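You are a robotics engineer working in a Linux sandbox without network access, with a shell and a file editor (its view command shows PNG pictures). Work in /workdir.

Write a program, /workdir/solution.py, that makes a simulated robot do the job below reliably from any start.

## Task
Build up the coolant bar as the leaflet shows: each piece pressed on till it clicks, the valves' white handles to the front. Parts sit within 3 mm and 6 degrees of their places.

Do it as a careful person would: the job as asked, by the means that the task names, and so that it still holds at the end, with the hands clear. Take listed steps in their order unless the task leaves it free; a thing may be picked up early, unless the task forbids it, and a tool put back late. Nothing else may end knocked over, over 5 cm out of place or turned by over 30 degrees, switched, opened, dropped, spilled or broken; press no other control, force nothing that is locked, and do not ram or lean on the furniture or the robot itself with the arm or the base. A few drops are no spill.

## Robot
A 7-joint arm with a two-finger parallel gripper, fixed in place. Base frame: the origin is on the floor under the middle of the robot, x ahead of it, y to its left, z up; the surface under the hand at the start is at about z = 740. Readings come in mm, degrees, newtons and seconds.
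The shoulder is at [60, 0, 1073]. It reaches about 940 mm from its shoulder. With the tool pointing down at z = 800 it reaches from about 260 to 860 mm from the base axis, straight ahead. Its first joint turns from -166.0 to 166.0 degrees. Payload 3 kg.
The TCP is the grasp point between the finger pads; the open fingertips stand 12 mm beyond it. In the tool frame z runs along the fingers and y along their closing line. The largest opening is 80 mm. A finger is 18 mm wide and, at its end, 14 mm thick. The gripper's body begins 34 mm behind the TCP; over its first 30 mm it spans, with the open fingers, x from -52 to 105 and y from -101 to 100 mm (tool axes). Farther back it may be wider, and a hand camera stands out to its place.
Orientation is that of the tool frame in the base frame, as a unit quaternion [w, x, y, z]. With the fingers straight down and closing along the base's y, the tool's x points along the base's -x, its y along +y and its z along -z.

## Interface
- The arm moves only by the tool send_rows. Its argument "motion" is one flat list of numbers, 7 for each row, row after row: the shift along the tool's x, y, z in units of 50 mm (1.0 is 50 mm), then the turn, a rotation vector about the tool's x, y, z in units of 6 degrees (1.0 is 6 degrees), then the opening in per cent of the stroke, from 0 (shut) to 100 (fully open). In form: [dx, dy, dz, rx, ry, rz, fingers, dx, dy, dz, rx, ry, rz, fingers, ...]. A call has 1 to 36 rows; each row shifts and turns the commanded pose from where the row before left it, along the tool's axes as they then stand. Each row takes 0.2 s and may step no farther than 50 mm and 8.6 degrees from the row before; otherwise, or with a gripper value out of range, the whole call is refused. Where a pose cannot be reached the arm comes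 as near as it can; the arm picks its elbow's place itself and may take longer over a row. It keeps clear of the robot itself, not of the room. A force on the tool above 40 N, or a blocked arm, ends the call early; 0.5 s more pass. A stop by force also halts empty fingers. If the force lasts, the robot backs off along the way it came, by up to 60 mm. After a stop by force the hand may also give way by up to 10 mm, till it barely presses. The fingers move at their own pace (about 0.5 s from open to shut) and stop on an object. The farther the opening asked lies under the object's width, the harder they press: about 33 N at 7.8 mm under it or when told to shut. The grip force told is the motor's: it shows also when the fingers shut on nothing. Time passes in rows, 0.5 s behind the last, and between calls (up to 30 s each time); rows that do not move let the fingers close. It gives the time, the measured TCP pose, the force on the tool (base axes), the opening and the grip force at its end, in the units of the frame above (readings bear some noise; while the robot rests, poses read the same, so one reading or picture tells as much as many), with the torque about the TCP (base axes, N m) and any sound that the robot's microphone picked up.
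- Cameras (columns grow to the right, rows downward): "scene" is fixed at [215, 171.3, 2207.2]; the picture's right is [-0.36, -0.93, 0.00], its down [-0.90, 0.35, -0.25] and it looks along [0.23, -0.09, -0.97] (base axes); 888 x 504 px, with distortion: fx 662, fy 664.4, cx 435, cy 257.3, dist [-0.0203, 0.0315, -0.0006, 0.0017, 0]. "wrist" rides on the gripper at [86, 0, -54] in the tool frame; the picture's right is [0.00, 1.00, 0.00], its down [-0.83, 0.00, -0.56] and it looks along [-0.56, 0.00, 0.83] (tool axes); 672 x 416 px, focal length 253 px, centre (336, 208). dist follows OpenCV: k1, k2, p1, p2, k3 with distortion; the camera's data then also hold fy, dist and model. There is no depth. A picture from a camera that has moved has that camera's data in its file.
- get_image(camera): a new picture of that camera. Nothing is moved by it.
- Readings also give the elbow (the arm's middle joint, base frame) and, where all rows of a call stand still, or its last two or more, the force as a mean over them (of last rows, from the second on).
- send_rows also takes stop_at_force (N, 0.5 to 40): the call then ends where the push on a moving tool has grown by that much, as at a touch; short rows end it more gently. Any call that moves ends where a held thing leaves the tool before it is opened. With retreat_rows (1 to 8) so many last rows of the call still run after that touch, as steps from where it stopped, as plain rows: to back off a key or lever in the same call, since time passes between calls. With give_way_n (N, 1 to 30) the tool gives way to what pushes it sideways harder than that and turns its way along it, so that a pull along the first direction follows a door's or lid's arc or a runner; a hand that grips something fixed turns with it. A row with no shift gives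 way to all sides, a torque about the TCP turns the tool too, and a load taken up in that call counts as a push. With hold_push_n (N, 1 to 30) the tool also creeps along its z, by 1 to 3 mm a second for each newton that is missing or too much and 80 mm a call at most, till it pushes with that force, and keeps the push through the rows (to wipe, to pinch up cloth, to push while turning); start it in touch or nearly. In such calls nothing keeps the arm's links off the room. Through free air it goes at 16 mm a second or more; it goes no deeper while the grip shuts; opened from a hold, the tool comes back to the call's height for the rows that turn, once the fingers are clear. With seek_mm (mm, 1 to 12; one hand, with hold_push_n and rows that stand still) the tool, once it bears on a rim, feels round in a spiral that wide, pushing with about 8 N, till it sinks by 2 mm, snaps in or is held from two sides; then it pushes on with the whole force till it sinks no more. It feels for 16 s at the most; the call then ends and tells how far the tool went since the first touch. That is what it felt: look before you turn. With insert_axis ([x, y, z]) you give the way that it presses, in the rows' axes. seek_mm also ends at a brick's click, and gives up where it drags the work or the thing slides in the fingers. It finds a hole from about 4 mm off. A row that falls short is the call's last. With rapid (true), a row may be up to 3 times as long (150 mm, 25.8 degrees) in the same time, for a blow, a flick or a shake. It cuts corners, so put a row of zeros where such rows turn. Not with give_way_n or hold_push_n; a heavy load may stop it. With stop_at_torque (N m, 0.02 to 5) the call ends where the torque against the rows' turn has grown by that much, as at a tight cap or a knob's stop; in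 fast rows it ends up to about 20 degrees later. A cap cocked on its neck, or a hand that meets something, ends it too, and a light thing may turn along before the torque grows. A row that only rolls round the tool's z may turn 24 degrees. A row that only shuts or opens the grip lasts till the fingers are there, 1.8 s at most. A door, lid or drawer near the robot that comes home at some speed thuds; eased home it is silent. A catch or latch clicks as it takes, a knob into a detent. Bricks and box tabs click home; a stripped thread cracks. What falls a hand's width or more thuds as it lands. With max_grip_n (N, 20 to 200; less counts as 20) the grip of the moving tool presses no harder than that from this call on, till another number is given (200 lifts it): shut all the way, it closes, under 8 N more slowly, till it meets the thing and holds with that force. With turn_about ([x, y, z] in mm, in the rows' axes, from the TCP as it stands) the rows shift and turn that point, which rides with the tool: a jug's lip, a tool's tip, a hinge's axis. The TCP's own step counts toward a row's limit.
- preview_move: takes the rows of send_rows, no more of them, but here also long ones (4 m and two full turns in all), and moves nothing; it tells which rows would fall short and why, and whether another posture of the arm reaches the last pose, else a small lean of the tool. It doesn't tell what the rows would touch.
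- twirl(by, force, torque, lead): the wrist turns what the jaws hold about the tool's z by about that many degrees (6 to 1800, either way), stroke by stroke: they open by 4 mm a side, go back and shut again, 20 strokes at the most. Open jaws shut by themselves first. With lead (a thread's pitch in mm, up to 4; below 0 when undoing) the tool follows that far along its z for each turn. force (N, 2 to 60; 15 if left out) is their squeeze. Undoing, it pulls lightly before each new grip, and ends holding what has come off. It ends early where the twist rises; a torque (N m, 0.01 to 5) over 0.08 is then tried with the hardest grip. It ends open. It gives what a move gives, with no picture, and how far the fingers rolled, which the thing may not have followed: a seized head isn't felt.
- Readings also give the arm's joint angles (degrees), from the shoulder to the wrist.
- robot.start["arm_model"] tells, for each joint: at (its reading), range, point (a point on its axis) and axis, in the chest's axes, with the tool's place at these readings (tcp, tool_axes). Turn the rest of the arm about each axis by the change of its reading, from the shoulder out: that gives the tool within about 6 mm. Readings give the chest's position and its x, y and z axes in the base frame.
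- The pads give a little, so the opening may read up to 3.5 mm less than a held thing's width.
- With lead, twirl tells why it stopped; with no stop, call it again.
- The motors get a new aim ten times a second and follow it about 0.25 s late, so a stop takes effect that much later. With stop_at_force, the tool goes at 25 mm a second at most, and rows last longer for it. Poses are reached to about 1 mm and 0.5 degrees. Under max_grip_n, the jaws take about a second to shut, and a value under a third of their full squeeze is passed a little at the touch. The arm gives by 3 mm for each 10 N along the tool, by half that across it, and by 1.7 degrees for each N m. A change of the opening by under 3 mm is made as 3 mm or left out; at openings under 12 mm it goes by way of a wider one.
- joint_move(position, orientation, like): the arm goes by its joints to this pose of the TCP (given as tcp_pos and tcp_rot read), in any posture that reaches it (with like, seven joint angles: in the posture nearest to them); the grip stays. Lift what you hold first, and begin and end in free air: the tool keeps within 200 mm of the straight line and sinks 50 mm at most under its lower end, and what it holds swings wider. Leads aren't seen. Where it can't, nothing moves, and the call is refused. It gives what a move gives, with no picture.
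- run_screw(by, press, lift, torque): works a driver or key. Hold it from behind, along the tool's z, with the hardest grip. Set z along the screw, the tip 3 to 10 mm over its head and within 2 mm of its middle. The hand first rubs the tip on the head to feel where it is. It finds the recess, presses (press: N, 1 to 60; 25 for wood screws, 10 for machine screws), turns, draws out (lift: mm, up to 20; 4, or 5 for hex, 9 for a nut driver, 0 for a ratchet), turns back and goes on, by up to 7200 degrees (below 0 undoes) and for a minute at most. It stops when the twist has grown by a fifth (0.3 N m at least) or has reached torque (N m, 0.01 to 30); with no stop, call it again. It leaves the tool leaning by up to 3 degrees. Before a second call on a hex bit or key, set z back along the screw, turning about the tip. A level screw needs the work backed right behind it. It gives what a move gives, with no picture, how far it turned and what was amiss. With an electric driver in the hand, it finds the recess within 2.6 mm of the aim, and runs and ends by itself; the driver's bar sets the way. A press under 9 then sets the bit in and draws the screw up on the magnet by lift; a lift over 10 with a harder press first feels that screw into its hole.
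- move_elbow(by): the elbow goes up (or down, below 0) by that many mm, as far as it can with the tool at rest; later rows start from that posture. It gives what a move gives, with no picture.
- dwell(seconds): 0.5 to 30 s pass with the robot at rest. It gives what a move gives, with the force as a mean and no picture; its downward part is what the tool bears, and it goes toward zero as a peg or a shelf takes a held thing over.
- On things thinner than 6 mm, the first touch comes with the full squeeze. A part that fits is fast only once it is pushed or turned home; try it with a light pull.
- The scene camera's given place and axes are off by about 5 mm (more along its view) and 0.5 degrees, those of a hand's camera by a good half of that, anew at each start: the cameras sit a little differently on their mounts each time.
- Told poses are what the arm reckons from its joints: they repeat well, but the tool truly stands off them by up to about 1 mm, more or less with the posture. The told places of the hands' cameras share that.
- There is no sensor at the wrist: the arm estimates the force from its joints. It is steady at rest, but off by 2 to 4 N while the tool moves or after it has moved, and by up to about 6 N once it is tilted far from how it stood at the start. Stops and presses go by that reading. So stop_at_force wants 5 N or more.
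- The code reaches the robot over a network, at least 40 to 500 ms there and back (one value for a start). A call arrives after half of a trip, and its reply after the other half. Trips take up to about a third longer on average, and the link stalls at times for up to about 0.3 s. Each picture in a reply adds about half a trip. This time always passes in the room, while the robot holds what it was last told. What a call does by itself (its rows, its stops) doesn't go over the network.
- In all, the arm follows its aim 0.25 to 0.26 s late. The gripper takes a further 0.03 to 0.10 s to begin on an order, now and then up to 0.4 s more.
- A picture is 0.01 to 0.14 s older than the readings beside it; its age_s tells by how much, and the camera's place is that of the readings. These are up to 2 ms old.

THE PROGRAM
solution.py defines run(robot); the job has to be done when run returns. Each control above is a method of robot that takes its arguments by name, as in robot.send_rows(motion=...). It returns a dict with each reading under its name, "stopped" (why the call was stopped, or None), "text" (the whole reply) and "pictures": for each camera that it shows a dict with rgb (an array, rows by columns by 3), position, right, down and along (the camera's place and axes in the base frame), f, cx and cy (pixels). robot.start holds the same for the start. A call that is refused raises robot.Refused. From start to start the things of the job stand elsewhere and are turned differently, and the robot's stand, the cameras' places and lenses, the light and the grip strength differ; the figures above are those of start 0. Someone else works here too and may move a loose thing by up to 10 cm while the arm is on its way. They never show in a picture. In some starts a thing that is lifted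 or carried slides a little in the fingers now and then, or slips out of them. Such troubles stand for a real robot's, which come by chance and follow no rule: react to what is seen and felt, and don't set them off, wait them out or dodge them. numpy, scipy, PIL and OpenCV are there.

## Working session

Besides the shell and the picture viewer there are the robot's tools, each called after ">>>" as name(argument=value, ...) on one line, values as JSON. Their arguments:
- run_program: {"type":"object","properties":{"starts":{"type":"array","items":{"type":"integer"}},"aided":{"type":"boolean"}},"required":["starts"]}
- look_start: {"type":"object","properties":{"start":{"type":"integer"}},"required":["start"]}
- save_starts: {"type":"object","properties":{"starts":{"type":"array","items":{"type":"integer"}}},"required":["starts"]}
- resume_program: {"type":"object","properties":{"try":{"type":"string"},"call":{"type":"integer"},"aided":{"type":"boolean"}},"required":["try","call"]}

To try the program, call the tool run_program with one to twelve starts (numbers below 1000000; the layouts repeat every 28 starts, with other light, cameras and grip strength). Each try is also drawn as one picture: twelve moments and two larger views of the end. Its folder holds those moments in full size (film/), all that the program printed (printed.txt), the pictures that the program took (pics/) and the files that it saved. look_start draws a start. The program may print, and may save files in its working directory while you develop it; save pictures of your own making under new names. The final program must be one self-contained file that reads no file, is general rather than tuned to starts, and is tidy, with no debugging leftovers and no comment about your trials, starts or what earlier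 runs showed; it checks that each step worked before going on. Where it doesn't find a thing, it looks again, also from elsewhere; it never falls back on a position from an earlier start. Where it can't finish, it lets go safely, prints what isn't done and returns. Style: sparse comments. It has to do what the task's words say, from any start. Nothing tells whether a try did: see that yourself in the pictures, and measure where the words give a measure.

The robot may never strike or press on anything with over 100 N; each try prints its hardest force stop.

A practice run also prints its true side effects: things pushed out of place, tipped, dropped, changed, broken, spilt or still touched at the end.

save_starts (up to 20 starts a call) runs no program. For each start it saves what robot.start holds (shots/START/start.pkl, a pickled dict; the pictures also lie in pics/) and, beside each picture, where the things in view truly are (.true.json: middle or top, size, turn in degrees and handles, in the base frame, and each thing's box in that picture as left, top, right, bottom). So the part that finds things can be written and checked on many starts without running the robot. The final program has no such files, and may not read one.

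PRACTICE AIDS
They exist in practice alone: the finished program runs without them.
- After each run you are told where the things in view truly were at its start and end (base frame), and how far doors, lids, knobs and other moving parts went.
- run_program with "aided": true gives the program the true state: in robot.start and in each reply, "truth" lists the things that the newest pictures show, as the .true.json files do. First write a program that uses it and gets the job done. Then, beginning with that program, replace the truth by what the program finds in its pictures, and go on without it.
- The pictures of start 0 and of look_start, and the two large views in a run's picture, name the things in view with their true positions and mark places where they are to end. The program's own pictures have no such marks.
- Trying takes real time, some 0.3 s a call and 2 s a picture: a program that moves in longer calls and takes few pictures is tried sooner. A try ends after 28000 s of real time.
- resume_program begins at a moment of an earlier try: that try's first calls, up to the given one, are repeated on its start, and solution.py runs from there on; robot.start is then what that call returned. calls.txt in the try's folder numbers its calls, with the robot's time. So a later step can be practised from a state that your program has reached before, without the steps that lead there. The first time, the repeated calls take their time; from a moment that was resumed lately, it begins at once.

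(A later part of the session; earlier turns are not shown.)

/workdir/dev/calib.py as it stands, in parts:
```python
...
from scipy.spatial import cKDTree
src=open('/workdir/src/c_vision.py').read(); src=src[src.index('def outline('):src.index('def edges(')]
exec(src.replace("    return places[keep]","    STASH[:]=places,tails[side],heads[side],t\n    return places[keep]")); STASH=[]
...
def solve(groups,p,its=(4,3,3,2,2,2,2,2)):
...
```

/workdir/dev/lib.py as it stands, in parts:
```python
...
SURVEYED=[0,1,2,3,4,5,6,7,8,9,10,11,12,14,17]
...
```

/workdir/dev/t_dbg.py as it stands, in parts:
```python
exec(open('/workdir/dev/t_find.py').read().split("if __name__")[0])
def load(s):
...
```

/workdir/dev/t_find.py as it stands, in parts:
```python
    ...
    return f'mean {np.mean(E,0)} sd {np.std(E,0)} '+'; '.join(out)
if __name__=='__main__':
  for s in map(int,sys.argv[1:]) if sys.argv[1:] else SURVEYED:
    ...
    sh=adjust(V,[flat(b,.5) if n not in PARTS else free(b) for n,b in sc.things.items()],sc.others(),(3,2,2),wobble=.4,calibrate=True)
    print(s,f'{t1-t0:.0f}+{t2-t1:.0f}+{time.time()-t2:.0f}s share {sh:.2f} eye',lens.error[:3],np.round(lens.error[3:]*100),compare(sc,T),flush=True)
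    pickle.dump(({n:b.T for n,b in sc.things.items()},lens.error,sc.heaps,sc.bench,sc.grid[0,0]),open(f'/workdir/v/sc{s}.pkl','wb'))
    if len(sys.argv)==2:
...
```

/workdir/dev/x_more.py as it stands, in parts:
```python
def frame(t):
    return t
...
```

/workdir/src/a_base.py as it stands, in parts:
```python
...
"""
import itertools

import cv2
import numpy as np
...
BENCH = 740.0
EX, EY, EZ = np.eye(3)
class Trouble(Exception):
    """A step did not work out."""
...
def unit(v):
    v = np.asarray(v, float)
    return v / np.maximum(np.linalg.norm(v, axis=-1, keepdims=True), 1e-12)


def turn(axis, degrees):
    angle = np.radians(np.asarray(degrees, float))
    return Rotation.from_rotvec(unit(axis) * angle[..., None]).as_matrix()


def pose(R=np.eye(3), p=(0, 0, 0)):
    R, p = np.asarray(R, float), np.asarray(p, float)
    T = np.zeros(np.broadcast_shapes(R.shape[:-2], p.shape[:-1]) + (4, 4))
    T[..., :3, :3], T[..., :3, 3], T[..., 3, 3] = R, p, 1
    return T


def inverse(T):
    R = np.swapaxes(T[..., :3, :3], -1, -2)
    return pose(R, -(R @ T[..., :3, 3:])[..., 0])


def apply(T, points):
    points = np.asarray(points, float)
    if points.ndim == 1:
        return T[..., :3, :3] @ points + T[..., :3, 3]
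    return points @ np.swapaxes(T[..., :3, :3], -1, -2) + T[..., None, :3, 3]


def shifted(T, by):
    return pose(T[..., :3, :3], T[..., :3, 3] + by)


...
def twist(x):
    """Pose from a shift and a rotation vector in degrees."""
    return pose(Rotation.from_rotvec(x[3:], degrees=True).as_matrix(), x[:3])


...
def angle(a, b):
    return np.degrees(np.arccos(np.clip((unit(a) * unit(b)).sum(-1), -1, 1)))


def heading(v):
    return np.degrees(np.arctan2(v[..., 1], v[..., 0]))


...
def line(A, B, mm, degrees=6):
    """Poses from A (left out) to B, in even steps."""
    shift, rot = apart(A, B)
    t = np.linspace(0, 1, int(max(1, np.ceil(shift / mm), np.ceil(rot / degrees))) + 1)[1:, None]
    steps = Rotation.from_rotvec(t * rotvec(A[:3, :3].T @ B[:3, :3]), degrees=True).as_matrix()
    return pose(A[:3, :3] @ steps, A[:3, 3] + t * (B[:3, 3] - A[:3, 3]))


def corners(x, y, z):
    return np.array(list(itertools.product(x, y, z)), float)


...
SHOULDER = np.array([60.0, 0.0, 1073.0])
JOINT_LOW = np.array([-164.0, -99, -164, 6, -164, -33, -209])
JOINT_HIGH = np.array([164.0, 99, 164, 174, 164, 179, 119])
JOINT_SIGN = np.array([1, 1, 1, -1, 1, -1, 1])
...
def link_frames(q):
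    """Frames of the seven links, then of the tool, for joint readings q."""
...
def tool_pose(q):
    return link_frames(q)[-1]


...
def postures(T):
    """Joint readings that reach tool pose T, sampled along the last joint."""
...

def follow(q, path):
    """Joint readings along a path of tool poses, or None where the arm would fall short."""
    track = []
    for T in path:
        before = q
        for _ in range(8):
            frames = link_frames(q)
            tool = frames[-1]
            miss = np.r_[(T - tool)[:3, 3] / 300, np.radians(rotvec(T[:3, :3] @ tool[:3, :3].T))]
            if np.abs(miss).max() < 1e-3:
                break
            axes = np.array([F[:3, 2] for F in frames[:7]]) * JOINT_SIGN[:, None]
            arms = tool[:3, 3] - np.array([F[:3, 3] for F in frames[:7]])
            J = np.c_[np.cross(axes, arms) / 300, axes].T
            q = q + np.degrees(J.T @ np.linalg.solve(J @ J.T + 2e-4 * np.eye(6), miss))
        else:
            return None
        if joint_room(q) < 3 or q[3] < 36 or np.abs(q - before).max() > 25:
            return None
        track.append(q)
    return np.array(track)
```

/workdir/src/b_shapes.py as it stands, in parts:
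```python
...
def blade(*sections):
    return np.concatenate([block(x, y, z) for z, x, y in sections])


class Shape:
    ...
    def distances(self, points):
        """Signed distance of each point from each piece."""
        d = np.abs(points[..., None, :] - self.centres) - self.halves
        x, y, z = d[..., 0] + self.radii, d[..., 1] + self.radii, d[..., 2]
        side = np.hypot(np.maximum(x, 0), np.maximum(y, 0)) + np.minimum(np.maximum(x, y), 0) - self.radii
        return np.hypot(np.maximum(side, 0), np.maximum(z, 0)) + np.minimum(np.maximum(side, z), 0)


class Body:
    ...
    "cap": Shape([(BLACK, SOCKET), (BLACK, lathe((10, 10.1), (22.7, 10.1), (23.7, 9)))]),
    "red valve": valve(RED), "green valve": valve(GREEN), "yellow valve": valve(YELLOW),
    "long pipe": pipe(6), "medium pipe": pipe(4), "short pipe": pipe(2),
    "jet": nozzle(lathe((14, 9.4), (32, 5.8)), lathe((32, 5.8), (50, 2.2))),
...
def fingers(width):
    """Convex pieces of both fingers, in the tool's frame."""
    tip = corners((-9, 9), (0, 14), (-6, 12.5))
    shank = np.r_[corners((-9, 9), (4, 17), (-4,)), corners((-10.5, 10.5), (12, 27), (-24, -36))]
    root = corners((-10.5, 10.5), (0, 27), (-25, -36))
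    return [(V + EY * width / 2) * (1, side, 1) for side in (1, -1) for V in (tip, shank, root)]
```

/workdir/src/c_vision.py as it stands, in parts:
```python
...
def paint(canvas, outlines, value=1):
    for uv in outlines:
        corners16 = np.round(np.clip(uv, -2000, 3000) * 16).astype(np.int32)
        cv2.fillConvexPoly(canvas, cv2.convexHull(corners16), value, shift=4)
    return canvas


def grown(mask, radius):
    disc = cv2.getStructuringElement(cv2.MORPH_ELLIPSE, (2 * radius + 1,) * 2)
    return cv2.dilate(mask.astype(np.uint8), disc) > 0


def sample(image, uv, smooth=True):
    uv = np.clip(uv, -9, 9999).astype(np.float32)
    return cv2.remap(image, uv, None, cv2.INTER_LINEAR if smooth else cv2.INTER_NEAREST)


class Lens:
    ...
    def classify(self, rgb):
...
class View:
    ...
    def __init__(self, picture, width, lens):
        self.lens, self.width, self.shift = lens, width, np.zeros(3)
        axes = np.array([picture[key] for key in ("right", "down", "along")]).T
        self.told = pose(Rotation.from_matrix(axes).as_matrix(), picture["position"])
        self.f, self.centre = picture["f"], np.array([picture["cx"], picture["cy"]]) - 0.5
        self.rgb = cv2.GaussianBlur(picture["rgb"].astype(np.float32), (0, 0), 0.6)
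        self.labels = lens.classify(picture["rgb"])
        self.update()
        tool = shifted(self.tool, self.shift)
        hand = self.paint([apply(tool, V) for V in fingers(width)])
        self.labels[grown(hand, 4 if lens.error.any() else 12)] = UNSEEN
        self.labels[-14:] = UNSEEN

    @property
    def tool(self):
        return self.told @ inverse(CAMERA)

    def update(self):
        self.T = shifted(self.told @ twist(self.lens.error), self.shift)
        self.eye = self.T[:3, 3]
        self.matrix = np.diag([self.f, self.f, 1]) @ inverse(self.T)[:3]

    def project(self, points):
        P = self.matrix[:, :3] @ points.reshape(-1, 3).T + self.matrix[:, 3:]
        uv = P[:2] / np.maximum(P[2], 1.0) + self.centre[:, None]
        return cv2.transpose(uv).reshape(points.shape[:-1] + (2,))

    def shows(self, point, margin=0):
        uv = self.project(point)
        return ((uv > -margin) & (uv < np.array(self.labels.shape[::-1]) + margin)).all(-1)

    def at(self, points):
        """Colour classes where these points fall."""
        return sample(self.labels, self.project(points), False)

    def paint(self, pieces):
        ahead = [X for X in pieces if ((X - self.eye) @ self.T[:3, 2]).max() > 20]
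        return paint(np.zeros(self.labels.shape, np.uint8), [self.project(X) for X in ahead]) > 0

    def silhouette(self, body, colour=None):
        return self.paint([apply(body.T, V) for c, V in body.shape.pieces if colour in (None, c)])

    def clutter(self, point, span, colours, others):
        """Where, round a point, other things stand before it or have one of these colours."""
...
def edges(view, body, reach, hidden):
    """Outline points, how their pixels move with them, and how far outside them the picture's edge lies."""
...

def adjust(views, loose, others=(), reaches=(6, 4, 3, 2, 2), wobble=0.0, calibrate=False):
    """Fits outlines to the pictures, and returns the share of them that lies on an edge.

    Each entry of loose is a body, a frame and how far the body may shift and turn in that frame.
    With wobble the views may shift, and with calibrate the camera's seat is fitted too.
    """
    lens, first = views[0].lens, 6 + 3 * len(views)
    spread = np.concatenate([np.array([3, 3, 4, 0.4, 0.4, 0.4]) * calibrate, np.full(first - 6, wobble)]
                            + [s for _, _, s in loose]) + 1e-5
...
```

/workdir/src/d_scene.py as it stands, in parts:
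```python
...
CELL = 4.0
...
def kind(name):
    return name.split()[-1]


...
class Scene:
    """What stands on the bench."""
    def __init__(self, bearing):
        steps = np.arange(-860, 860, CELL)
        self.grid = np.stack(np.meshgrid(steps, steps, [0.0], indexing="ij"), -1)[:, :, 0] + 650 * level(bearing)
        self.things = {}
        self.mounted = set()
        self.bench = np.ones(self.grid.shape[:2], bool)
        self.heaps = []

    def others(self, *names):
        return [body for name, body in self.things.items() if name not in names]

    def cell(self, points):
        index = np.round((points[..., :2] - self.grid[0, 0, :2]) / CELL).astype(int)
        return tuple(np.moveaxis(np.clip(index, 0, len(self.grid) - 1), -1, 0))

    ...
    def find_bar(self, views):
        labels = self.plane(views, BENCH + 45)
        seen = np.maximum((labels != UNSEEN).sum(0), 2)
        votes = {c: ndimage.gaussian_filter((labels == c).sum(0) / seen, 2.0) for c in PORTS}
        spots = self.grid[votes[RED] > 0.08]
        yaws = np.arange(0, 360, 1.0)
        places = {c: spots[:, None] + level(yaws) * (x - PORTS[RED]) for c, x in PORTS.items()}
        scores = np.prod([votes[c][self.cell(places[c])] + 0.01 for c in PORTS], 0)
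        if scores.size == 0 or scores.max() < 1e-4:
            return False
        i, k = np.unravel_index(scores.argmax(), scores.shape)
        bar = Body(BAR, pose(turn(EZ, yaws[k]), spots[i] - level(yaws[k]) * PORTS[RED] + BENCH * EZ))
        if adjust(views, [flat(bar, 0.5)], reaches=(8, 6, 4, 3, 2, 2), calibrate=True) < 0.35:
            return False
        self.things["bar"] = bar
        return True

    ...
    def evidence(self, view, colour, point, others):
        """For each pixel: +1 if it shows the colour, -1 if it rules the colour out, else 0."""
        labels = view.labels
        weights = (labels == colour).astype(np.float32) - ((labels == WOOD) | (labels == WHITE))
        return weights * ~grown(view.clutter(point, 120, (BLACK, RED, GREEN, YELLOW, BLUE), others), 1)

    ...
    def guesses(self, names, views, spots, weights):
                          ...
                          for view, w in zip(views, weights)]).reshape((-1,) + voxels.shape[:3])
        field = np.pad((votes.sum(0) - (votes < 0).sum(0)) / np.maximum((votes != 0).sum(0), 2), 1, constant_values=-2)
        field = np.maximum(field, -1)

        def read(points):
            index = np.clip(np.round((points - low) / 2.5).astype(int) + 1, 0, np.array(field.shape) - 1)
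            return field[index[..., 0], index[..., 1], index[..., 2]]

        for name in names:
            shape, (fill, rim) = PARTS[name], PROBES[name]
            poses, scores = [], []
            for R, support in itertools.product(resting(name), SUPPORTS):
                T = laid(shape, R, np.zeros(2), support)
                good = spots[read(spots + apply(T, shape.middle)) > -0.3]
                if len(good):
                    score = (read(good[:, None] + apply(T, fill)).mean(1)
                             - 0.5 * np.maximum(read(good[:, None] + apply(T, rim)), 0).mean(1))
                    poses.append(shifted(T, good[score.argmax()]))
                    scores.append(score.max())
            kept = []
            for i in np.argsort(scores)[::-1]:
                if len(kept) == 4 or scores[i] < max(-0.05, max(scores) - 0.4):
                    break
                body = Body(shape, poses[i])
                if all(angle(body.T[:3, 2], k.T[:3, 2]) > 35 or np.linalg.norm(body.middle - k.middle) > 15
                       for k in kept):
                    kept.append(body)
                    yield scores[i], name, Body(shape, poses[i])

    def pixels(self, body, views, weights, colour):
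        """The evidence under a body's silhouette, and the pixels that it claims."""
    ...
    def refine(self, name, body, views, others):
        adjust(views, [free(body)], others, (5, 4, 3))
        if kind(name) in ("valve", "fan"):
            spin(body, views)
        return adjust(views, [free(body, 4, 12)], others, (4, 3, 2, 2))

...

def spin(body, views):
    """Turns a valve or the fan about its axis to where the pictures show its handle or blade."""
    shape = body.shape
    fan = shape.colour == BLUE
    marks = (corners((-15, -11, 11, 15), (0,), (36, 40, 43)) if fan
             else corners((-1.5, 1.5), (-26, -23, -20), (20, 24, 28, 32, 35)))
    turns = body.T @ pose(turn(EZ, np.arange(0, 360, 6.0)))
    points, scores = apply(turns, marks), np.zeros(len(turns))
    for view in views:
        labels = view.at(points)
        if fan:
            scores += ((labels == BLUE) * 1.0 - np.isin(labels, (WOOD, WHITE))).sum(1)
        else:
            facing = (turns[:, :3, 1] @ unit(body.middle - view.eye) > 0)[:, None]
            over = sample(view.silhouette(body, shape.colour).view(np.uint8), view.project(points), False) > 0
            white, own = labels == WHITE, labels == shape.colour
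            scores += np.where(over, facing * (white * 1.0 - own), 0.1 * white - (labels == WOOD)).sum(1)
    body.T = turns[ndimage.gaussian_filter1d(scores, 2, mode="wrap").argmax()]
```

View /workdir/v/m.png

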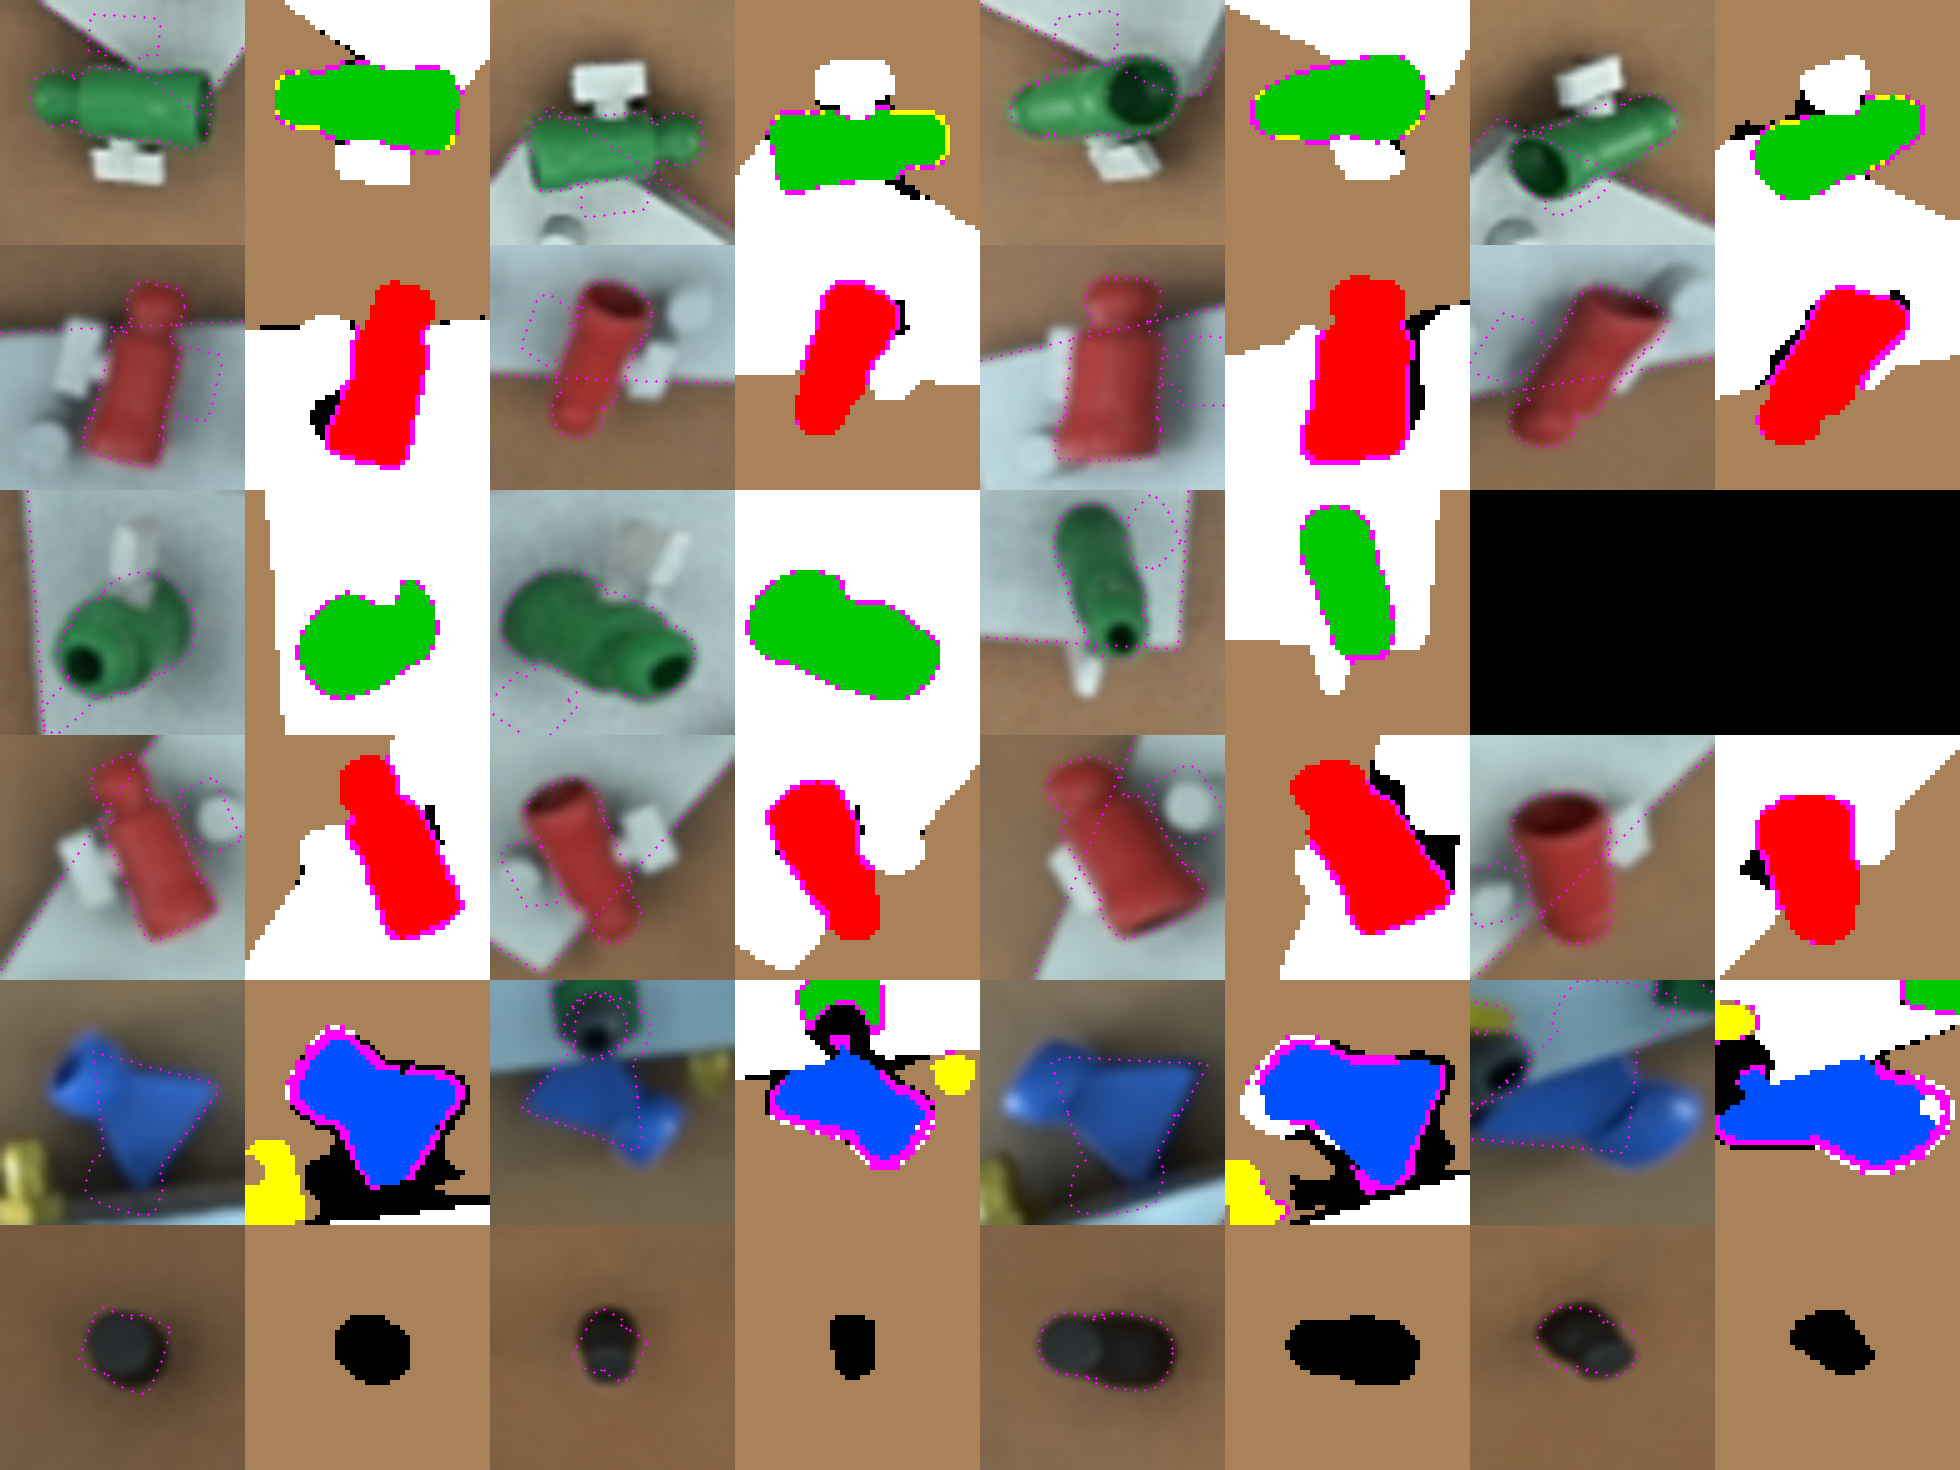

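```bash
cd /workdir; python3 - <<'E'
s=open('src/c_vision.py').read()
a=s.index('def adjust('); 
s=s[:a]+'''def adjust(views, joints, others=(), reaches=(6, 4, 3, 2, 2), wobble=0.0, calibrate=False):
    """Fits outlines to the pictures, and returns for each body the share of its outline that lies on an edge.

    A joint is a list of bodies, a frame, and how far they may shift and turn together in that frame.
    With wobble the views may shift, and with calibrate the camera's seat is fitted too.
    """
    lens, first = views[0].lens, 6 + 3 * len(views)
    spread = np.concatenate([np.array([3, 3, 4, 0.4, 0.4, 0.4]) * calibrate, np.full(first - 6, wobble)]
                            + [s for _, _, s in joints]) + 1e-5
    x = np.zeros(len(spread))
    if calibrate:
        x[:6] = lens.error
    if wobble:
        x[6:first] = np.concatenate([view.shift for view in views])
    begun = {body: body.T for bodies, _, _ in joints for body in bodies}
    movers = {body: [k for k, joint in enumerate(joints) if body in joint[0]] for body in begun}
    pairs = [(i, body, view.clutter(body.middle, body.shape.span, [body.shape.colour], set(others) - {body}))
             for body in begun for i, view in enumerate(views) if view.shows(body.middle, 150)]
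    for reach in reaches:
        H, g = np.diag(spread ** -2), -x / spread ** 2
        counts = {body: np.zeros(2) for body in begun}
        for i, body, hidden in pairs:
            X, gain, miss = edges(views[i], body, reach, hidden)
            counts[body] += (np.abs(miss) < 1.2).sum(), len(miss)
            X, gain, miss = (a[np.isfinite(miss)] for a in (X, gain, miss))
            J = np.hstack([-levers(X, gain, views[i].T), -gain] + [levers(X, gain, joints[k][1]) for k in movers[body]])
            weight = 1 / (1 + (miss / (0.35 * reach)) ** 2)
            used = np.concatenate([np.r_[:6, 6 + 3 * i:9 + 3 * i]] + [first + 6 * k + np.r_[:6] for k in movers[body]])
            H[np.ix_(used, used)] += J.T @ (J * weight[:, None])
            g[used] += J.T @ (miss * weight)
        x += np.linalg.solve(H, g)
        if calibrate:
            lens.error = x[:6].copy()
        for i, view in enumerate(views):
            if wobble:
                view.shift = x[6 + 3 * i:9 + 3 * i].copy()
            view.update()
        moves = [frame @ twist(move) @ inverse(frame) for (_, frame, _), move in zip(joints, x[first:].reshape(-1, 6))]
        for body, T in begun.items():
            for k in reversed(movers[body]):
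                T = moves[k] @ T
            body.T = T
    return [on / max(seen, 25) for on, seen in counts.values()]


def levers(X, gain, frame):
    return np.hstack([gain @ frame[:3, :3], np.radians(np.cross(X - frame[:3, 3], gain) @ frame[:3, :3])])


def free(body, mm=8, degrees=20):
    return [body], pose(p=body.middle), np.repeat([mm, degrees], 3)


def flat(body, lift=0.3):
    return [body], pose(p=body.T[:3, 3]), np.array([8, 8, lift, 0, 0, 8])
'''
s=s.replace('''        self.labels = lens.classify(picture["rgb"])
        self.update()
        tool = shifted(self.tool, self.shift)
        hand = self.paint([apply(tool, V) for V in fingers(width)])
        self.labels[grown(hand, 4 if lens.error.any() else 12)] = UNSEEN
        self.labels[-14:] = UNSEEN

    @property
    def tool(self):
        return self.told @ inverse(CAMERA)
''','''        self.colours = lens.classify(picture["rgb"])
        self.update()
        self.mask_hand()

    @property
    def tool(self):
        return shifted(self.told @ inverse(CAMERA), self.shift)

    def mask_hand(self):
        hand = self.paint([apply(self.tool, V) for V in fingers(self.width)])
        self.labels = np.where(grown(hand, 4 if self.lens.error.any() else 12), UNSEEN, self.colours).astype(np.uint8)
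        self.labels[-14:] = UNSEEN
''').replace("self.labels.shape","self.colours.shape")
open('src/c_vision.py','w').write(s)

s=open('src/d_scene.py').read()
s=s.replace("calibrate=True) < 0.35","calibrate=True)[0] < 0.35")
s=s.replace("return adjust(views, [free(body, 4, 12)], others, (4, 3, 2, 2))","return adjust(views, [free(body, 4, 12)], others, (4, 3, 2, 2))[0]")
s=s.replace('''        self.heaps = []
''','''        self.heaps = [(np.full(self.bench.shape, -CELL), BENCH + 275)]
''')
s=s.replace('''                if len(kept) == 4 or scores[i] < max(-0.05, max(scores) - 0.4):
                    break
                body = Body(shape, poses[i])
                if all(angle(body.T[:3, 2], k.T[:3, 2]) > 35 or np.linalg.norm(body.middle - k.middle) > 15
                       for k in kept):
                    kept.append(body)
                    yield scores[i], name, Body(shape, poses[i])
''','''                if scores[i] < max(-0.05, max(scores) - 0.4):
                    break
                body, upright = Body(shape, poses[i]), abs(poses[i][2, 2]) > 0.9
                if (upright or len(kept) < 5) and all(
                        angle(body.T[:3, 2], k.T[:3, 2]) > 25 or np.linalg.norm(body.middle - k.middle) > 15
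                        for k in kept):
                    kept.append(body)
                    yield scores[i] + 0.1 * upright, name, Body(shape, poses[i])
''')
s=s.replace('''        for name in names:
            ranked = sorted((guess for guess in guesses if guess[1] == name), key=lambda guess: -guess[0])
            for score, _, body, weights in ranked[:6]:
                if score < ranked[0][0] - 0.3 and len(options[name]) > 2:
                    break
                share = self.refine(name, body, views, others)
                (yes, no), claimed = self.pixels(body, views, weights, colour)
                sunk = BENCH - apply(body.T, body.shape.points)[:, 2].min()
                if yes > 1.2 * no and share > 0.45 and -30 < sunk < 5:
                    options[name].append(((yes - no) * share, body, claimed))
''','''        for name in names:
            ranked = sorted((guess for guess in guesses if guess[1] == name), key=lambda guess: -guess[0])[:7]
            if near is not None and name in self.things:
                weights = [self.evidence(view, colour, near, others) for view in views]
                ranked.insert(0, (1.0, name, Body(PARTS[name], self.things[name].T), weights))
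            for score, _, body, weights in ranked:
                if len(options[name]) > 3 and score < ranked[1][0] - 0.3:
                    break
                share = self.refine(name, body, views, others)
                (yes, no), claimed = self.pixels(body, views, weights, colour)
                sunk = BENCH - apply(body.T, body.shape.points)[:, 2].min()
                if yes > 1.2 * no and share > 0.45 and -30 < sunk < 5:
                    favour = 1.3 if name == "cap" and body.T[2, 2] > 0.85 else 1
                    options[name].append(((yes - no) * share * favour, body, claimed))
''')
a=s.index('def spin(')
s=s[:a]+'''def spin(body, views):
    """Turns a valve or the fan about its axis to where the pictures show its handle or blade."""
    shape = body.shape
    turns = body.T @ pose(turn(EZ, np.arange(0, 360, 6.0)))
    scores = np.zeros(len(turns))
    for view in views:
        if shape.colour == BLUE:
            labels = view.at(apply(turns, corners((-15, -11, 11, 15), (0,), (36, 40, 43))))
            scores += ((labels == BLUE) * 1.0 - np.isin(labels, (WOOD, WHITE))).sum(1)
            continue
        inner = apply(turns, corners((-1.5, 1.5), (-26, -23, -20), (20, 24, 28, 32, 35)))
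        rim = apply(turns, np.r_[corners((-3, 3), (-28.4,), (19, 25, 31, 37)), corners((-3, 3), (-25, -19), (16.5, 38.8))])
        core = view.silhouette(body, shape.colour)
        labels, over = view.at(inner), sample(core.view(np.uint8), view.project(inner), False) > 0
        facing = (turns[:, :3, 1] @ unit(body.middle - view.eye) > 0)[:, None]
        scores += np.where(over, facing * ((labels == WHITE) * 1.0 - (labels == shape.colour)), -1.0 * (labels == WOOD)).sum(1)
        slope = np.hypot(*np.gradient(np.log(view.rgb.mean(-1) + 10)))
        contrast = (np.minimum(slope / 0.05, 1) - 0.5) * ~grown(core, 2) * (view.labels != UNSEEN)
        scores += 2 * sample(contrast.astype(np.float32), view.project(rim)).sum(1)
    body.T = turns[ndimage.gaussian_filter1d(scores, 2, mode="wrap").argmax()]
'''
open('src/d_scene.py','w').write(s)

s=open('dev/t_find.py').read()
s=s.replace("share {sh:.2f}","share {np.mean(sh):.2f}").replace("tol=2.5","tol=3")
open('dev/t_find.py','w').write(s)
E
(OMP_NUM_THREADS=1 python3 dev/t_find.py 0 1 2 3 4 5 6 7 > v/a.txt 2>&1 &) ; OMP_NUM_THREADS=1 python3 dev/t_find.py 8 9 10 11 12 14 17 > v/b.txt 2>&1; sleep 25; cat v/a.txt v/b.txt | sed 's/eye.*mean/mean/' | cut -c1-250
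```

```text
0 1+11+1s share 0.90 mean [-0.2 -0.8 -0.7] sd [0.6 0.8 0.9] 
1 1+15+1s share 0.88 mean [ 0.7  0.8 -0.7] sd [0.5 1.1 1.2] valve board [1.5 2.2 1.7] t0 y0
2 2+13+1s share 0.89 mean [-0.4  0.4 -0.4] sd [0.7 0.4 0.5] 
3 2+17+1s share 0.93 mean [ 0.5  1.  -0.1] sd [0.7 0.6 0.5] 
4 2+20+1s share 0.88 mean [ 0.2 -0.3 -0.8] sd [0.4 0.7 1.1] cap [ 0.3 -1.  -3.2] t172 y0
5 1+16+1s share 0.91 mean [ 0.9  0.3 -0.5] sd [0.7 0.8 0.8] fan [ 1.1 -1.   1. ] t-6 y0
6 2+16+1s share 0.84 mean [-1.7  0.5 -0.8] sd [2.8 1.7 0.8] fan [-10.7   5.8  -1.5] t-12 y0
7 2+11+1s share 0.89 mean [-1.   0.6 -0.6] sd [0.8 0.6 0.7] 
8 1+15+1s share 0.91 mean [ 0.  -1.2 -0.4] sd [0.5 0.6 0.7] 
9 1+13+1s share 0.87 mean [-0.7  0.9 -0.1] sd [0.5 0.5 0.8] 
10 2+18+1s share 0.87 mean [ 0.2  0.4 -0.2] sd [0.8 0.4 0.9] fan [1.  0.  1.3] t-5 y0
11 2+16+1s share 0.89 mean [-0.4 -0.1 -0.1] sd [0.4 0.4 0.8] fan [-1.1  0.3  1.6] t-6 y0
12 2+18+1s share 0.89 mean [ 2.3 -0.1 -0.9] sd [3.6 1.3 1.1] red valve [14.2 -4.2 -3. ] t1 y0
14 2+18+1s share 0.90 mean [-0.3 -0.2 -0.3] sd [0.4 0.4 0.6] 
17 2+12+1s share 0.91 mean [-0.1 -0.4 -0.2] sd [0.4 0.8 0.7] 
```

```bash
cd /workdir; cat > src/e_plan.py <<'E'


# ---------------------------------------------------------------- planning

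def lattice(x, y, z, step):
    """Points over the faces of a box."""
    P = corners(*[np.linspace(a, b, int(np.ceil((b - a) / step)) + 1) for a, b in (x, y, z)])
    return P[((P == P.min(0)) | (P == P.max(0))).any(1)]


def spheres(radius, *points):
    P = np.concatenate(points)
    return np.column_stack([P, np.full(len(P), radius)])


def carried(T, balls):
    centres = apply(T, balls[..., :3])
    return np.concatenate([centres, np.broadcast_to(balls[..., 3:], centres.shape[:-1] + (1,))], -1)


FINGER = spheres(0, lattice((-9, 9), (0, 14), (-6, 12.5), 4.7), lattice((-9.5, 9.5), (6, 21), (-13, -13), 7.5),
                 lattice((-10.5, 10.5), (10, 26), (-20, -20), 8), lattice((-10.5, 10.5), (1, 27), (-34, -26), 9))
PALM = np.concatenate([
    spheres(4, lattice((-14.5, 14.5), (-28, 28), (-37, -37), 7.5), lattice((-51, -28), (-15, 15), (-90, -47), 12),
            apply(CAMERA, lattice((-11, 11), (-11, 11), (-22, -2), 11))),
    spheres(9, corners((-10, 0, 10), np.r_[-87:-30:11, 32:88:11], (-41,)), np.linspace((25, 0, -98), (92, 0, -70), 7)),
    spheres(24, corners((0,), np.linspace(-82, 82, 13), (-62,))),
    spheres(40, corners((0,), np.linspace(-74, 74, 7), (-92, -130))),
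    spheres(56, corners((0,), (0,), (-150, -190, -230, -270)))])
HAND = np.concatenate([FINGER, FINGER * (1, -1, 1, 1), PALM])
SPREAD = np.outer(np.repeat([0.5, -0.5, 0], [len(FINGER), len(FINGER), len(PALM)]), (0, 1, 0, 0))
ARM = {2: spheres(65, [(82, 0, 0), (0, 0, -80)]), 3: spheres(65, [(-80, 95, 0)]),
       4: np.r_[spheres(62, [(0, 50, 0), (0, 0, -220)]), spheres(48, [(0, 55, -175), (0, 80, -125), (0, 80, -70)])],
       5: spheres(62, [(0, 0, 0), (80, 30, 0), (80, -10, 0)])}
DOWN = np.diag([-1.0, 1.0, -1.0])
FAR, NEAR, LIFT = 115.0, 55.0, 60.0


def hand(opening):
    return HAND + np.multiply.outer(opening, SPREAD)


def hull(shape):
    """Spheres that cover a part."""
    return np.column_stack([shape.centres, np.linalg.norm(shape.halves, axis=1)])


def backed(T, mm):
    return shifted(T, -np.asarray(mm, float)[..., None] * T[..., :3, 2])


def camera_at(position, bearing, pitch):
    """Tool pose whose camera looks along a bearing, and downward by pitch."""
    R = turn(EZ, bearing) @ turn(EY, pitch - 55.8) @ DOWN
    return pose(R, position - R @ CAMERA[:3, 3])


def vantage(point, bearing, pitch, distance):
    return camera_at(point - distance * turn(EZ, bearing) @ turn(EY, pitch) @ EX, bearing, pitch)


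def keyed(name):
    return kind(name) in ("valve", "fan")


def seats(name):
    """Where a part can be gripped: the point between the pads, the width there, the spins that fit, and a cost."""
    links = round((PARTS[name].length - 12) / PITCH) if kind(name) == "pipe" else 1
    found = [((0, 0, 6.5 + PITCH * i), 25.3, None, 0.15 * i) for i in range(links)]
    return found + {"valve": [((0, 0, 28), 22.4, np.r_[60:121:15, 240:301:15], 0), ((0, -8.6, 28), 39.6, (0, 180), 0)],
                    "rose": [((0, 0, 33.5), 33.4, None, 0)], "fan": [((0, 0, 34), 8.2, (0, 180), 0)]}.get(kind(name), [])


def strain(Q, T):
    """How awkward postures are: near a stop, twisted or nearly singular."""
    rest = np.array([heading(T[:3, 3]), 0, 0, 110, 0, 70, -45])
    stops = ((2 * Q - JOINT_LOW - JOINT_HIGH) / (JOINT_HIGH - JOINT_LOW)) ** 10
    comfort = ((Q - rest) / 100) ** 2 * (0.4, 0.1, 0.4, 0.1, 0.2, 0.1, 0.05)
    weakest = np.linalg.svd(jacobian(link_frames(Q)), compute_uv=False)[:, -1]
    return (2 * stops + comfort).sum(1) + (0.12 / weakest) ** 2


def tightness(room):
    return np.where(room > 0.8, 2.5 * np.exp(-room / 2.5), np.inf)


@dataclass
class Stance:
    """A tool pose at a part, with the postures backed off from it and lifted from it."""
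    T: np.ndarray
    back: np.ndarray
    up: np.ndarray
    cost: float


@dataclass
class Plan:
    """How to take a part (grip is the tool's pose in the part's frame) and where to bring it."""
    grip: np.ndarray
    width: float
    opening: float
    start: Stance
    end: Stance
    cost: float


class Planner:
    def __init__(self, scene):
        self.scene, self.random = scene, np.random.default_rng(0)

    def room(self, balls, bodies, cap=12.0):
        """Least gap between sets of spheres and their surroundings, up to a cap."""
        P, r = balls[..., :3].reshape(-1, 3), balls[..., 3].ravel()
        gap = np.minimum(P[:, 2] - BENCH, np.hypot(P[:, 0] - SHOULDER[0], P[:, 1]) - 130 + np.maximum(P[:, 2] - 1150, 0))
        for distance, top in self.scene.heaps:
            low = np.flatnonzero(P[:, 2] - r < top + cap)
            gap[low] = np.minimum(gap[low], np.maximum(distance[self.scene.cell(P[low])], P[low, 2] - top))
        centre = (P.min(0) + P.max(0)) / 2
        extent = np.linalg.norm(P.max(0) - centre) + r.max() + cap
        for body in bodies:
            if np.linalg.norm(body.middle - centre) < extent + body.shape.span:
                X = apply(body.T, body.shape.points)
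                near = np.flatnonzero(P[:, 2] - r < X[:, 2].max() + cap)
                outside = np.maximum(X.min(0) - P[near], P[near] - X.max(0)).max(1)
                near = near[outside < r[near] + cap]
                gap[near] = np.minimum(gap[near], body.distance(P[near]))
        return np.minimum((gap - r).reshape(balls.shape[:-1]).min(-1), cap)

    def arm_room(self, Q, bodies):
        frames = link_frames(Q)
        return self.room(np.concatenate([carried(frames[i], balls) for i, balls in ARM.items()], -2), bodies, 60)

    def posture(self, T, paths, bodies):
        """The easiest posture at T from which the arm can follow these paths: its cost, and its tracks."""
        Q = postures(T)
        if len(Q):
            room = self.arm_room(Q, bodies)
            costs = np.where(room > 10, strain(Q, T) + 2 * np.exp(-room / 15), np.inf)
            for i in np.argsort(costs)[:13:4]:
                if costs[i] < 7:
                    tracks = [follow(Q[i], path) for path in paths]
                    if all(t is not None and self.arm_room(t, bodies).min() > 10 for t in tracks):
                        return costs[i], tracks
        return None

    def stance(self, T, plan_width, opening, part, bodies, onward=None):
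        """Checks that the hand can come to T, leave it upward or backward, and go on to another pose."""
        backs, ups = line(T, backed(T, FAR), 12), line(T, shifted(T, LIFT * EZ), 12)
        paths = [backs[1::2], ups] if onward is None else [backs[1::2], line(T, onward, 10, 8)]
        room = min(self.room(carried(backs, hand(opening)), bodies + [part]).min(),
                   self.room(carried(paths[1], hand(plan_width)), bodies).min())
        found = room > 0.8 and self.posture(T, paths, bodies + [part])
        if not found:
            return None
        return Stance(T, found[1][0][-1], found[1][1][-1], found[0] + 0.5 * tightness(room))

    def holds(self, name):
        """Tool poses that fit round a part where it is: poses, grips, widths, openings and costs."""
        body, bodies, found = self.scene.things[name], self.scene.others(name), []
        for point, width, spins, cost in seats(name):
            spins = heading(body.T[2, :2]) + np.arange(0, 360, 15) if spins is None else spins
            spin, lean, depth = corners(spins, np.arange(-97.5, 98, 7.5), (3, 6, 8.5)).T
            grips = backed(pose(turn(EZ, spin) @ turn(EY, lean) @ DOWN, point), depth)
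            tools = body.T @ grips
            tilt, cant = angle(tools[:, :3, 2], -EZ), np.abs(90 - angle(tools[:, :3, 1], EZ))
            costs = cost + 0.7 * (tilt / 45) ** 2 + (cant / 20) ** 2 + (lean / 55) ** 2 + ((depth - 3) / 5.5) ** 2
            costs += np.interp(lean, (0, 40), (0, 1.5))
            lowest = (tools[:, 2, :3] @ hand(width)[:, :3].T - HAND[:, 3]).min(1) + tools[:, 2, 3]
            keep = np.flatnonzero((tilt < 85) & (cant < 38) & (lowest > BENCH + 0.8))
            shapes = grips if keyed(name) else pose(turn(EZ, -spin)) @ grips
            _, first, same = np.unique(shapes[keep].round(2).reshape(-1, 16), axis=0, return_index=True,
                                       return_inverse=True)
            own = np.array([body.shape.distances(balls[:, :3]).min(1) - balls[:, 3]
                            for balls in carried(shapes[keep[first]], hand(width))]).reshape(len(first), len(HAND))
            pads, palm = own[:, :-len(PALM)].min(1), own[:, -len(PALM):].min(1)
            fit = np.where(pads > -0.9, tightness(palm), np.inf)[same.ravel()]
            keep, costs = keep[np.isfinite(fit)], (costs[keep] + fit)[np.isfinite(fit)]
            for gap, extra in ((5.5, 0), (2.8, 0.8)):
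                for batch in np.array_split(np.arange(len(keep)), len(keep) // 150 + 1) if len(keep) else ():
                    total = costs[batch] + extra + tightness(self.room(carried(tools[keep[batch]], hand(width + 2 * gap)), bodies))
                    found += [(c, tools[i], shapes[i], width, width + 2 * gap)
                              for c, i in zip(total, keep[batch]) if np.isfinite(c)]
        return found

    def landing(self, name, grip, width, opening, goals):
        """The best of these (cost, pose) goals for a part in the hand."""
        bodies = self.scene.others(name)
        places = np.array([T for _, T in goals])
        costs = [c for c, _ in goals] + tightness(self.room(carried(places @ grip, hand(opening)), bodies) - 0.5)
        best = None
        for i in np.argsort(costs):
            if costs[i] + 0.8 > (best.cost if best else 20):
                break
            stance = self.stance(places[i] @ grip, width, opening, Body(PARTS[name], places[i]), bodies)
            if stance:
                stance.cost += costs[i]
                best = stance if best is None or stance.cost < best.cost else best
        return best

    def plan(self, name, goals=None, nudge=None, like=None, shun=()):
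        """A way to bring a part to one of the goals, or, with nudge, to move it by that much without lifting it."""
        part, bodies = self.scene.things[name], self.scene.others(name)
        holds = self.holds(name)
        if not holds:
            return None
        tools, costs = np.array([h[1] for h in holds]), np.array([h[0] for h in holds])

        def alike(T, mm, degrees):
            return ((np.linalg.norm(tools[:, :3, 3] - T[:3, 3], axis=1) < mm)
                    & (angle(tools[:, :3, 2], T[:3, 2]) < degrees) & (angle(tools[:, :3, 0], T[:3, 0]) < degrees))

        if like is not None:
            costs -= 2.0 * alike(like, 12, 12)
        for T in shun:
            costs += 3.0 * alike(T, 15, 25)
        best, landings, done, budget = None, {}, np.zeros(len(holds), bool), 600
        for i in np.argsort(costs):
            _, T, grip, width, opening = holds[i]
            key = (grip.round(2).tobytes(), opening)
            if budget < 0 or best and costs[i] + 1.5 > best.cost:
                break
            if done[i] or landings.get(key, True) is None:
                continue
            start = end = self.stance(T, width, opening, part, bodies, None if nudge is None else nudge @ T)
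            budget -= 1
            if start and nudge is None:
                if key not in landings:
                    landings[key] = self.landing(name, grip, width, opening, goals)
                    budget -= 8
                end = landings[key]
            if start and end:
                cost = costs[i] + start.cost + (end.cost if nudge is None else 0)
                if best is None or cost < best.cost:
                    best = Plan(grip, width, opening, start, end, cost)
                done |= alike(T, 12, 10)
                budget -= 50
        return best

    def route(self, start, goal, balls, bodies):
        """Postures that lead from one posture to another, clear of everything."""
        def rooms(Q):
            tools = tool_pose(Q)
            return np.minimum(self.room(carried(tools, balls), bodies, 30), self.arm_room(Q, bodies)), tools[:, :3, 3]

        ends, places = rooms(np.array([start, goal]))

        def clear(a, b):
            room, at = rooms(np.linspace(a, b, int(np.abs(b - a).max() / 2) + 2))
            needed = (ends - 2 + 0.12 * np.linalg.norm(at[:, None] - places, axis=-1)).min(1)
            return (room > np.minimum(needed, 26)).all()

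        def raised(q, effort):
            change = effort * np.array([0, -10, 0, 4, 0, 0, 0]) + self.random.normal(0, max(effort - 1, 0) * 3, 7)
            return np.clip(q + change, JOINT_LOW + 5, JOINT_HIGH - 5)

        if clear(start, goal):
            return [goal]
        for effort in np.linspace(0.6, 5, 40):
            first, last = raised(start, effort), raised(goal, effort)
            for via in ([first], [last], [raised((start + goal) / 2, effort)], [first, last]):
                stops = [start] + via + [goal]
                if all(clear(a, b) for a, b in zip(stops, stops[1:])):
                    return stops[1:]
        raise Trouble("no clear way for the arm")
E
python3 - <<'E'
s=open('/workdir/src/a_base.py').read()
s=s.replace("import itertools\n","import itertools\nfrom dataclasses import dataclass\n")
s=s.replace('''def follow(q, path):''','''def jacobian(frames):
    axes = np.stack([F[..., :3, 2] for F in frames[:7]], -2) * JOINT_SIGN[:, None]
    arms = frames[-1][..., None, :3, 3] - np.stack([F[..., :3, 3] for F in frames[:7]], -2)
    return np.swapaxes(np.concatenate([np.cross(axes, arms) / 300, axes], -1), -1, -2)


def follow(q, path):''')
s=s.replace('''            axes = np.array([F[:3, 2] for F in frames[:7]]) * JOINT_SIGN[:, None]
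            arms = tool[:3, 3] - np.array([F[:3, 3] for F in frames[:7]])
            J = np.c_[np.cross(axes, arms) / 300, axes].T
''','''            J = jacobian(frames)
''')
open('/workdir/src/a_base.py','w').write(s)
E
cat > dev/t_plan.py <<'E'
exec(open('/workdir/dev/t_find.py').read().split("if __name__")[0])
STACKS = {BLACK: ["cap"], RED: ["red valve", "long pipe", "jet"], GREEN: ["green valve", "short pipe", "fan"], YELLOW: ["yellow valve", "medium pipe", "rose"]}
ORDER=["cap","red valve","green valve","yellow valve","short pipe","medium pipe","long pipe","fan","rose","jet"]
def load(s):
    th,err,heaps,bench,g0=pickle.load(open(f'/workdir/v/sc{s}.pkl','rb'))
    sc=Scene(0); sc.grid=sc.grid-sc.grid[0,0]+g0; sc.heaps,sc.bench=heaps,bench
    sc.things={n:Body({**PARTS,**BOARDS,'bar':BAR}[n],P) for n,P in th.items()}
    for n in PARTS:
        b=sc.things[n]; low=apply(b.T,b.shape.points)[:,2].min()
        if low<BENCH+3: b.T=shifted(b.T,EZ*(BENCH-low))
    return sc
def ideal(sc,name):
    c=[c for c,s in STACKS.items() if name in s][0]; st=STACKS[c]
    return sc.things['bar'].T@pose(p=(PORTS[c],0,PORT_HEIGHT+sum(PARTS[n].length-11.8 for n in st[:st.index(name)])))
def goals(sc,name):
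    per={'valve':360,'fan':180}.get(kind(name),15)
    return [(1.5*(y%per!=0),ideal(sc,name)@pose(turn(EZ,y))) for y in range(0,360,15)]
if __name__=='__main__':
  for s in map(int,sys.argv[1:]) if sys.argv[1:] else SURVEYED:
    sc=load(s); pl=Planner(sc); out=[]; t00=time.time()
    for n in ORDER:
        t0=time.time(); p=pl.plan(n,goals(sc,n)); b=sc.things[n]
        if p is None: out.append(f'{n} NONE t{angle(b.T[:3,2],EZ):.0f} h{len(pl.holds(n))} {time.time()-t0:.0f}s')
        else:
            lean=np.degrees(np.arctan2(p.grip[2,0],-p.grip[2,2])); az=heading(sc.things['bar'].T[:3,:3].T@p.end.T[:3,2])
            r=pl.route(p.start.up,p.end.up,np.r_[hand(p.width),carried(inverse(p.grip),hull(PARTS[n]))],sc.others(n))
            out.append(f'{n[:3]} c{p.cost:.1f} l{lean:.0f} w{p.width:.0f} z{p.grip[2,3]:.0f} az{az:.0f}'+(' v'*(len(r)-1)))
        b.T=ideal(sc,n)
    print(s,f'{time.time()-t00:.0f}s','; '.join(out),flush=True)
E
OMP_NUM_THREADS=1 timeout 550 python3 dev/t_plan.py 0 1
```

```text
Traceback (most recent call last):
  File "/workdir/dev/t_plan.py", line 26, in <module>
    r=pl.route(p.start.up,p.end.up,np.r_[hand(p.width),carried(inverse(p.grip),hull(PARTS[n]))],sc.others(n))
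  File "/workdir/src/e_plan.py", line 264, in route
    raise Trouble("no clear way for the arm")
Trouble: no clear way for the arm
```

```bash
cd /workdir; cat > /tmp/a.py <<'E'
exec(open('/workdir/dev/t_plan.py').read().split("if __name__")[0])
sc=load(0); pl=Planner(sc)
for n in ORDER:
    t0=time.time(); p=pl.plan(n,goals(sc,n)); b=sc.things[n]
    if p is None: print(n,None); b.T=ideal(sc,n); continue
    balls=np.r_[hand(p.width),carried(inverse(p.grip),hull(PARTS[n]))]
    Q=np.linspace(p.start.up,p.end.up,12)
    print(n,f'{time.time()-t0:.1f}s c {p.cost:.1f} {p.start.cost:.1f} {p.end.cost:.1f}',p.start.up,p.end.up,pl.room(carried(tool_pose(Q),balls),sc.others(n),30))
    b.T=ideal(sc,n)
E
OMP_NUM_THREADS=1 timeout 550 python3 /tmp/a.py
```

```text
Traceback (most recent call last):
  File "/tmp/a.py", line 1, in <module>
    exec(open('/workdir/dev/t_plan.py').read().split("if __name__")[0])
    ~~~~^^^^^^^^^^^^^^^^^^^^^^^^^^^^^^^^^^^^^^^^^^^^^^^^^^^^^^^^^^^^^^^
  File "<string>", line 1
    exec(open('/workdir/dev/t_find.py').read().split("
                                                     ^
SyntaxError: unterminated string literal (detected at line 1)
```

```bash
cd /workdir; sed -i '1s/.*/exec(open("\/workdir\/dev\/t_plan.py").read().split("\\nif __name__")[0])/' /tmp/a.py; OMP_NUM_THREADS=1 timeout 550 python3 /tmp/a.py
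```

```text
cap 0.4s c 2.9 0.3 0.7 [ 15.9  38.9  -0.3 102.3   0.3  37.6  -1. ] [ -35.    21.6   37.3  129.6  -22.9   35.1 -160.5] [30.  30.  30.  28.8 30.  30.  29.  19.6  8.2  2.7  5.6 14.8]
red valve 2.3s c 1.6 0.8 0.7 [ 65.   48.5 -39.5  93.4  38.7  52.1  88.5] [ 63.3  24.7 -52.2 129.   31.2  39.6  79. ] [30.  25.4 11.5 14.8 27.1 30.  30.  30.  30.  30.  30.  30. ]
green valve 4.1s c 6.1 1.0 2.4 [ 23.8  31.    0.9 115.1  21.5  71.3  18.9] [ -23.4   33.9    6.7  107.1   38.4   77.6 -146.1] [ 30.   30.   -3.1 -31.7 -27.5 -22.2 -27.2 -19.3  -8.1  10.1   8.5  30. ]
yellow valve 5.0s c 1.4 0.4 0.8 [  13.5   38.8   14.    98.6  -12.6   43.9 -155.9] [ -49.9   20.7   38.9  128.1  -21.4   37.5 -160.4] [30.  30.  30.  30.  28.2 30.  18.4 -2.3 11.3  6.6 12.3 30. ]
short pipe None
medium pipe 6.8s c 2.0 0.5 0.8 [ -29.9   28.1   34.5  115.6  -20.7   50.3 -167.9] [ 67.1  28.1 -78.6 126.3  26.9  49.6  62.4] [  4.7 -19.  -32.9 -20.7 -25.8 -27.3 -20.8 -11.8 -11.4 -13.4   1.1  30. ]
long pipe 5.5s c 2.0 0.4 0.8 [ -28.5   39.8    1.7   81.5   -1.4   58.7 -105.1] [-70.4  30.1  87.1 122.1 -34.9  61.3 -10.1] [ 30.   24.2   4.2 -11.8  -4.    4.   16.5  29.4  30.   30.   28.   30. ]
fan None
rose 7.8s c 2.1 1.1 0.8 [-70.7  64.2  64.7  99.9 -58.8  58.1 -53.6] [-90.5  30.2  85.1 119.7 -26.   62.9 -97.2] [ 8.  12.1 16.  24.1 30.  30.  30.  30.  30.  30.  30.  30. ]
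jet None
```

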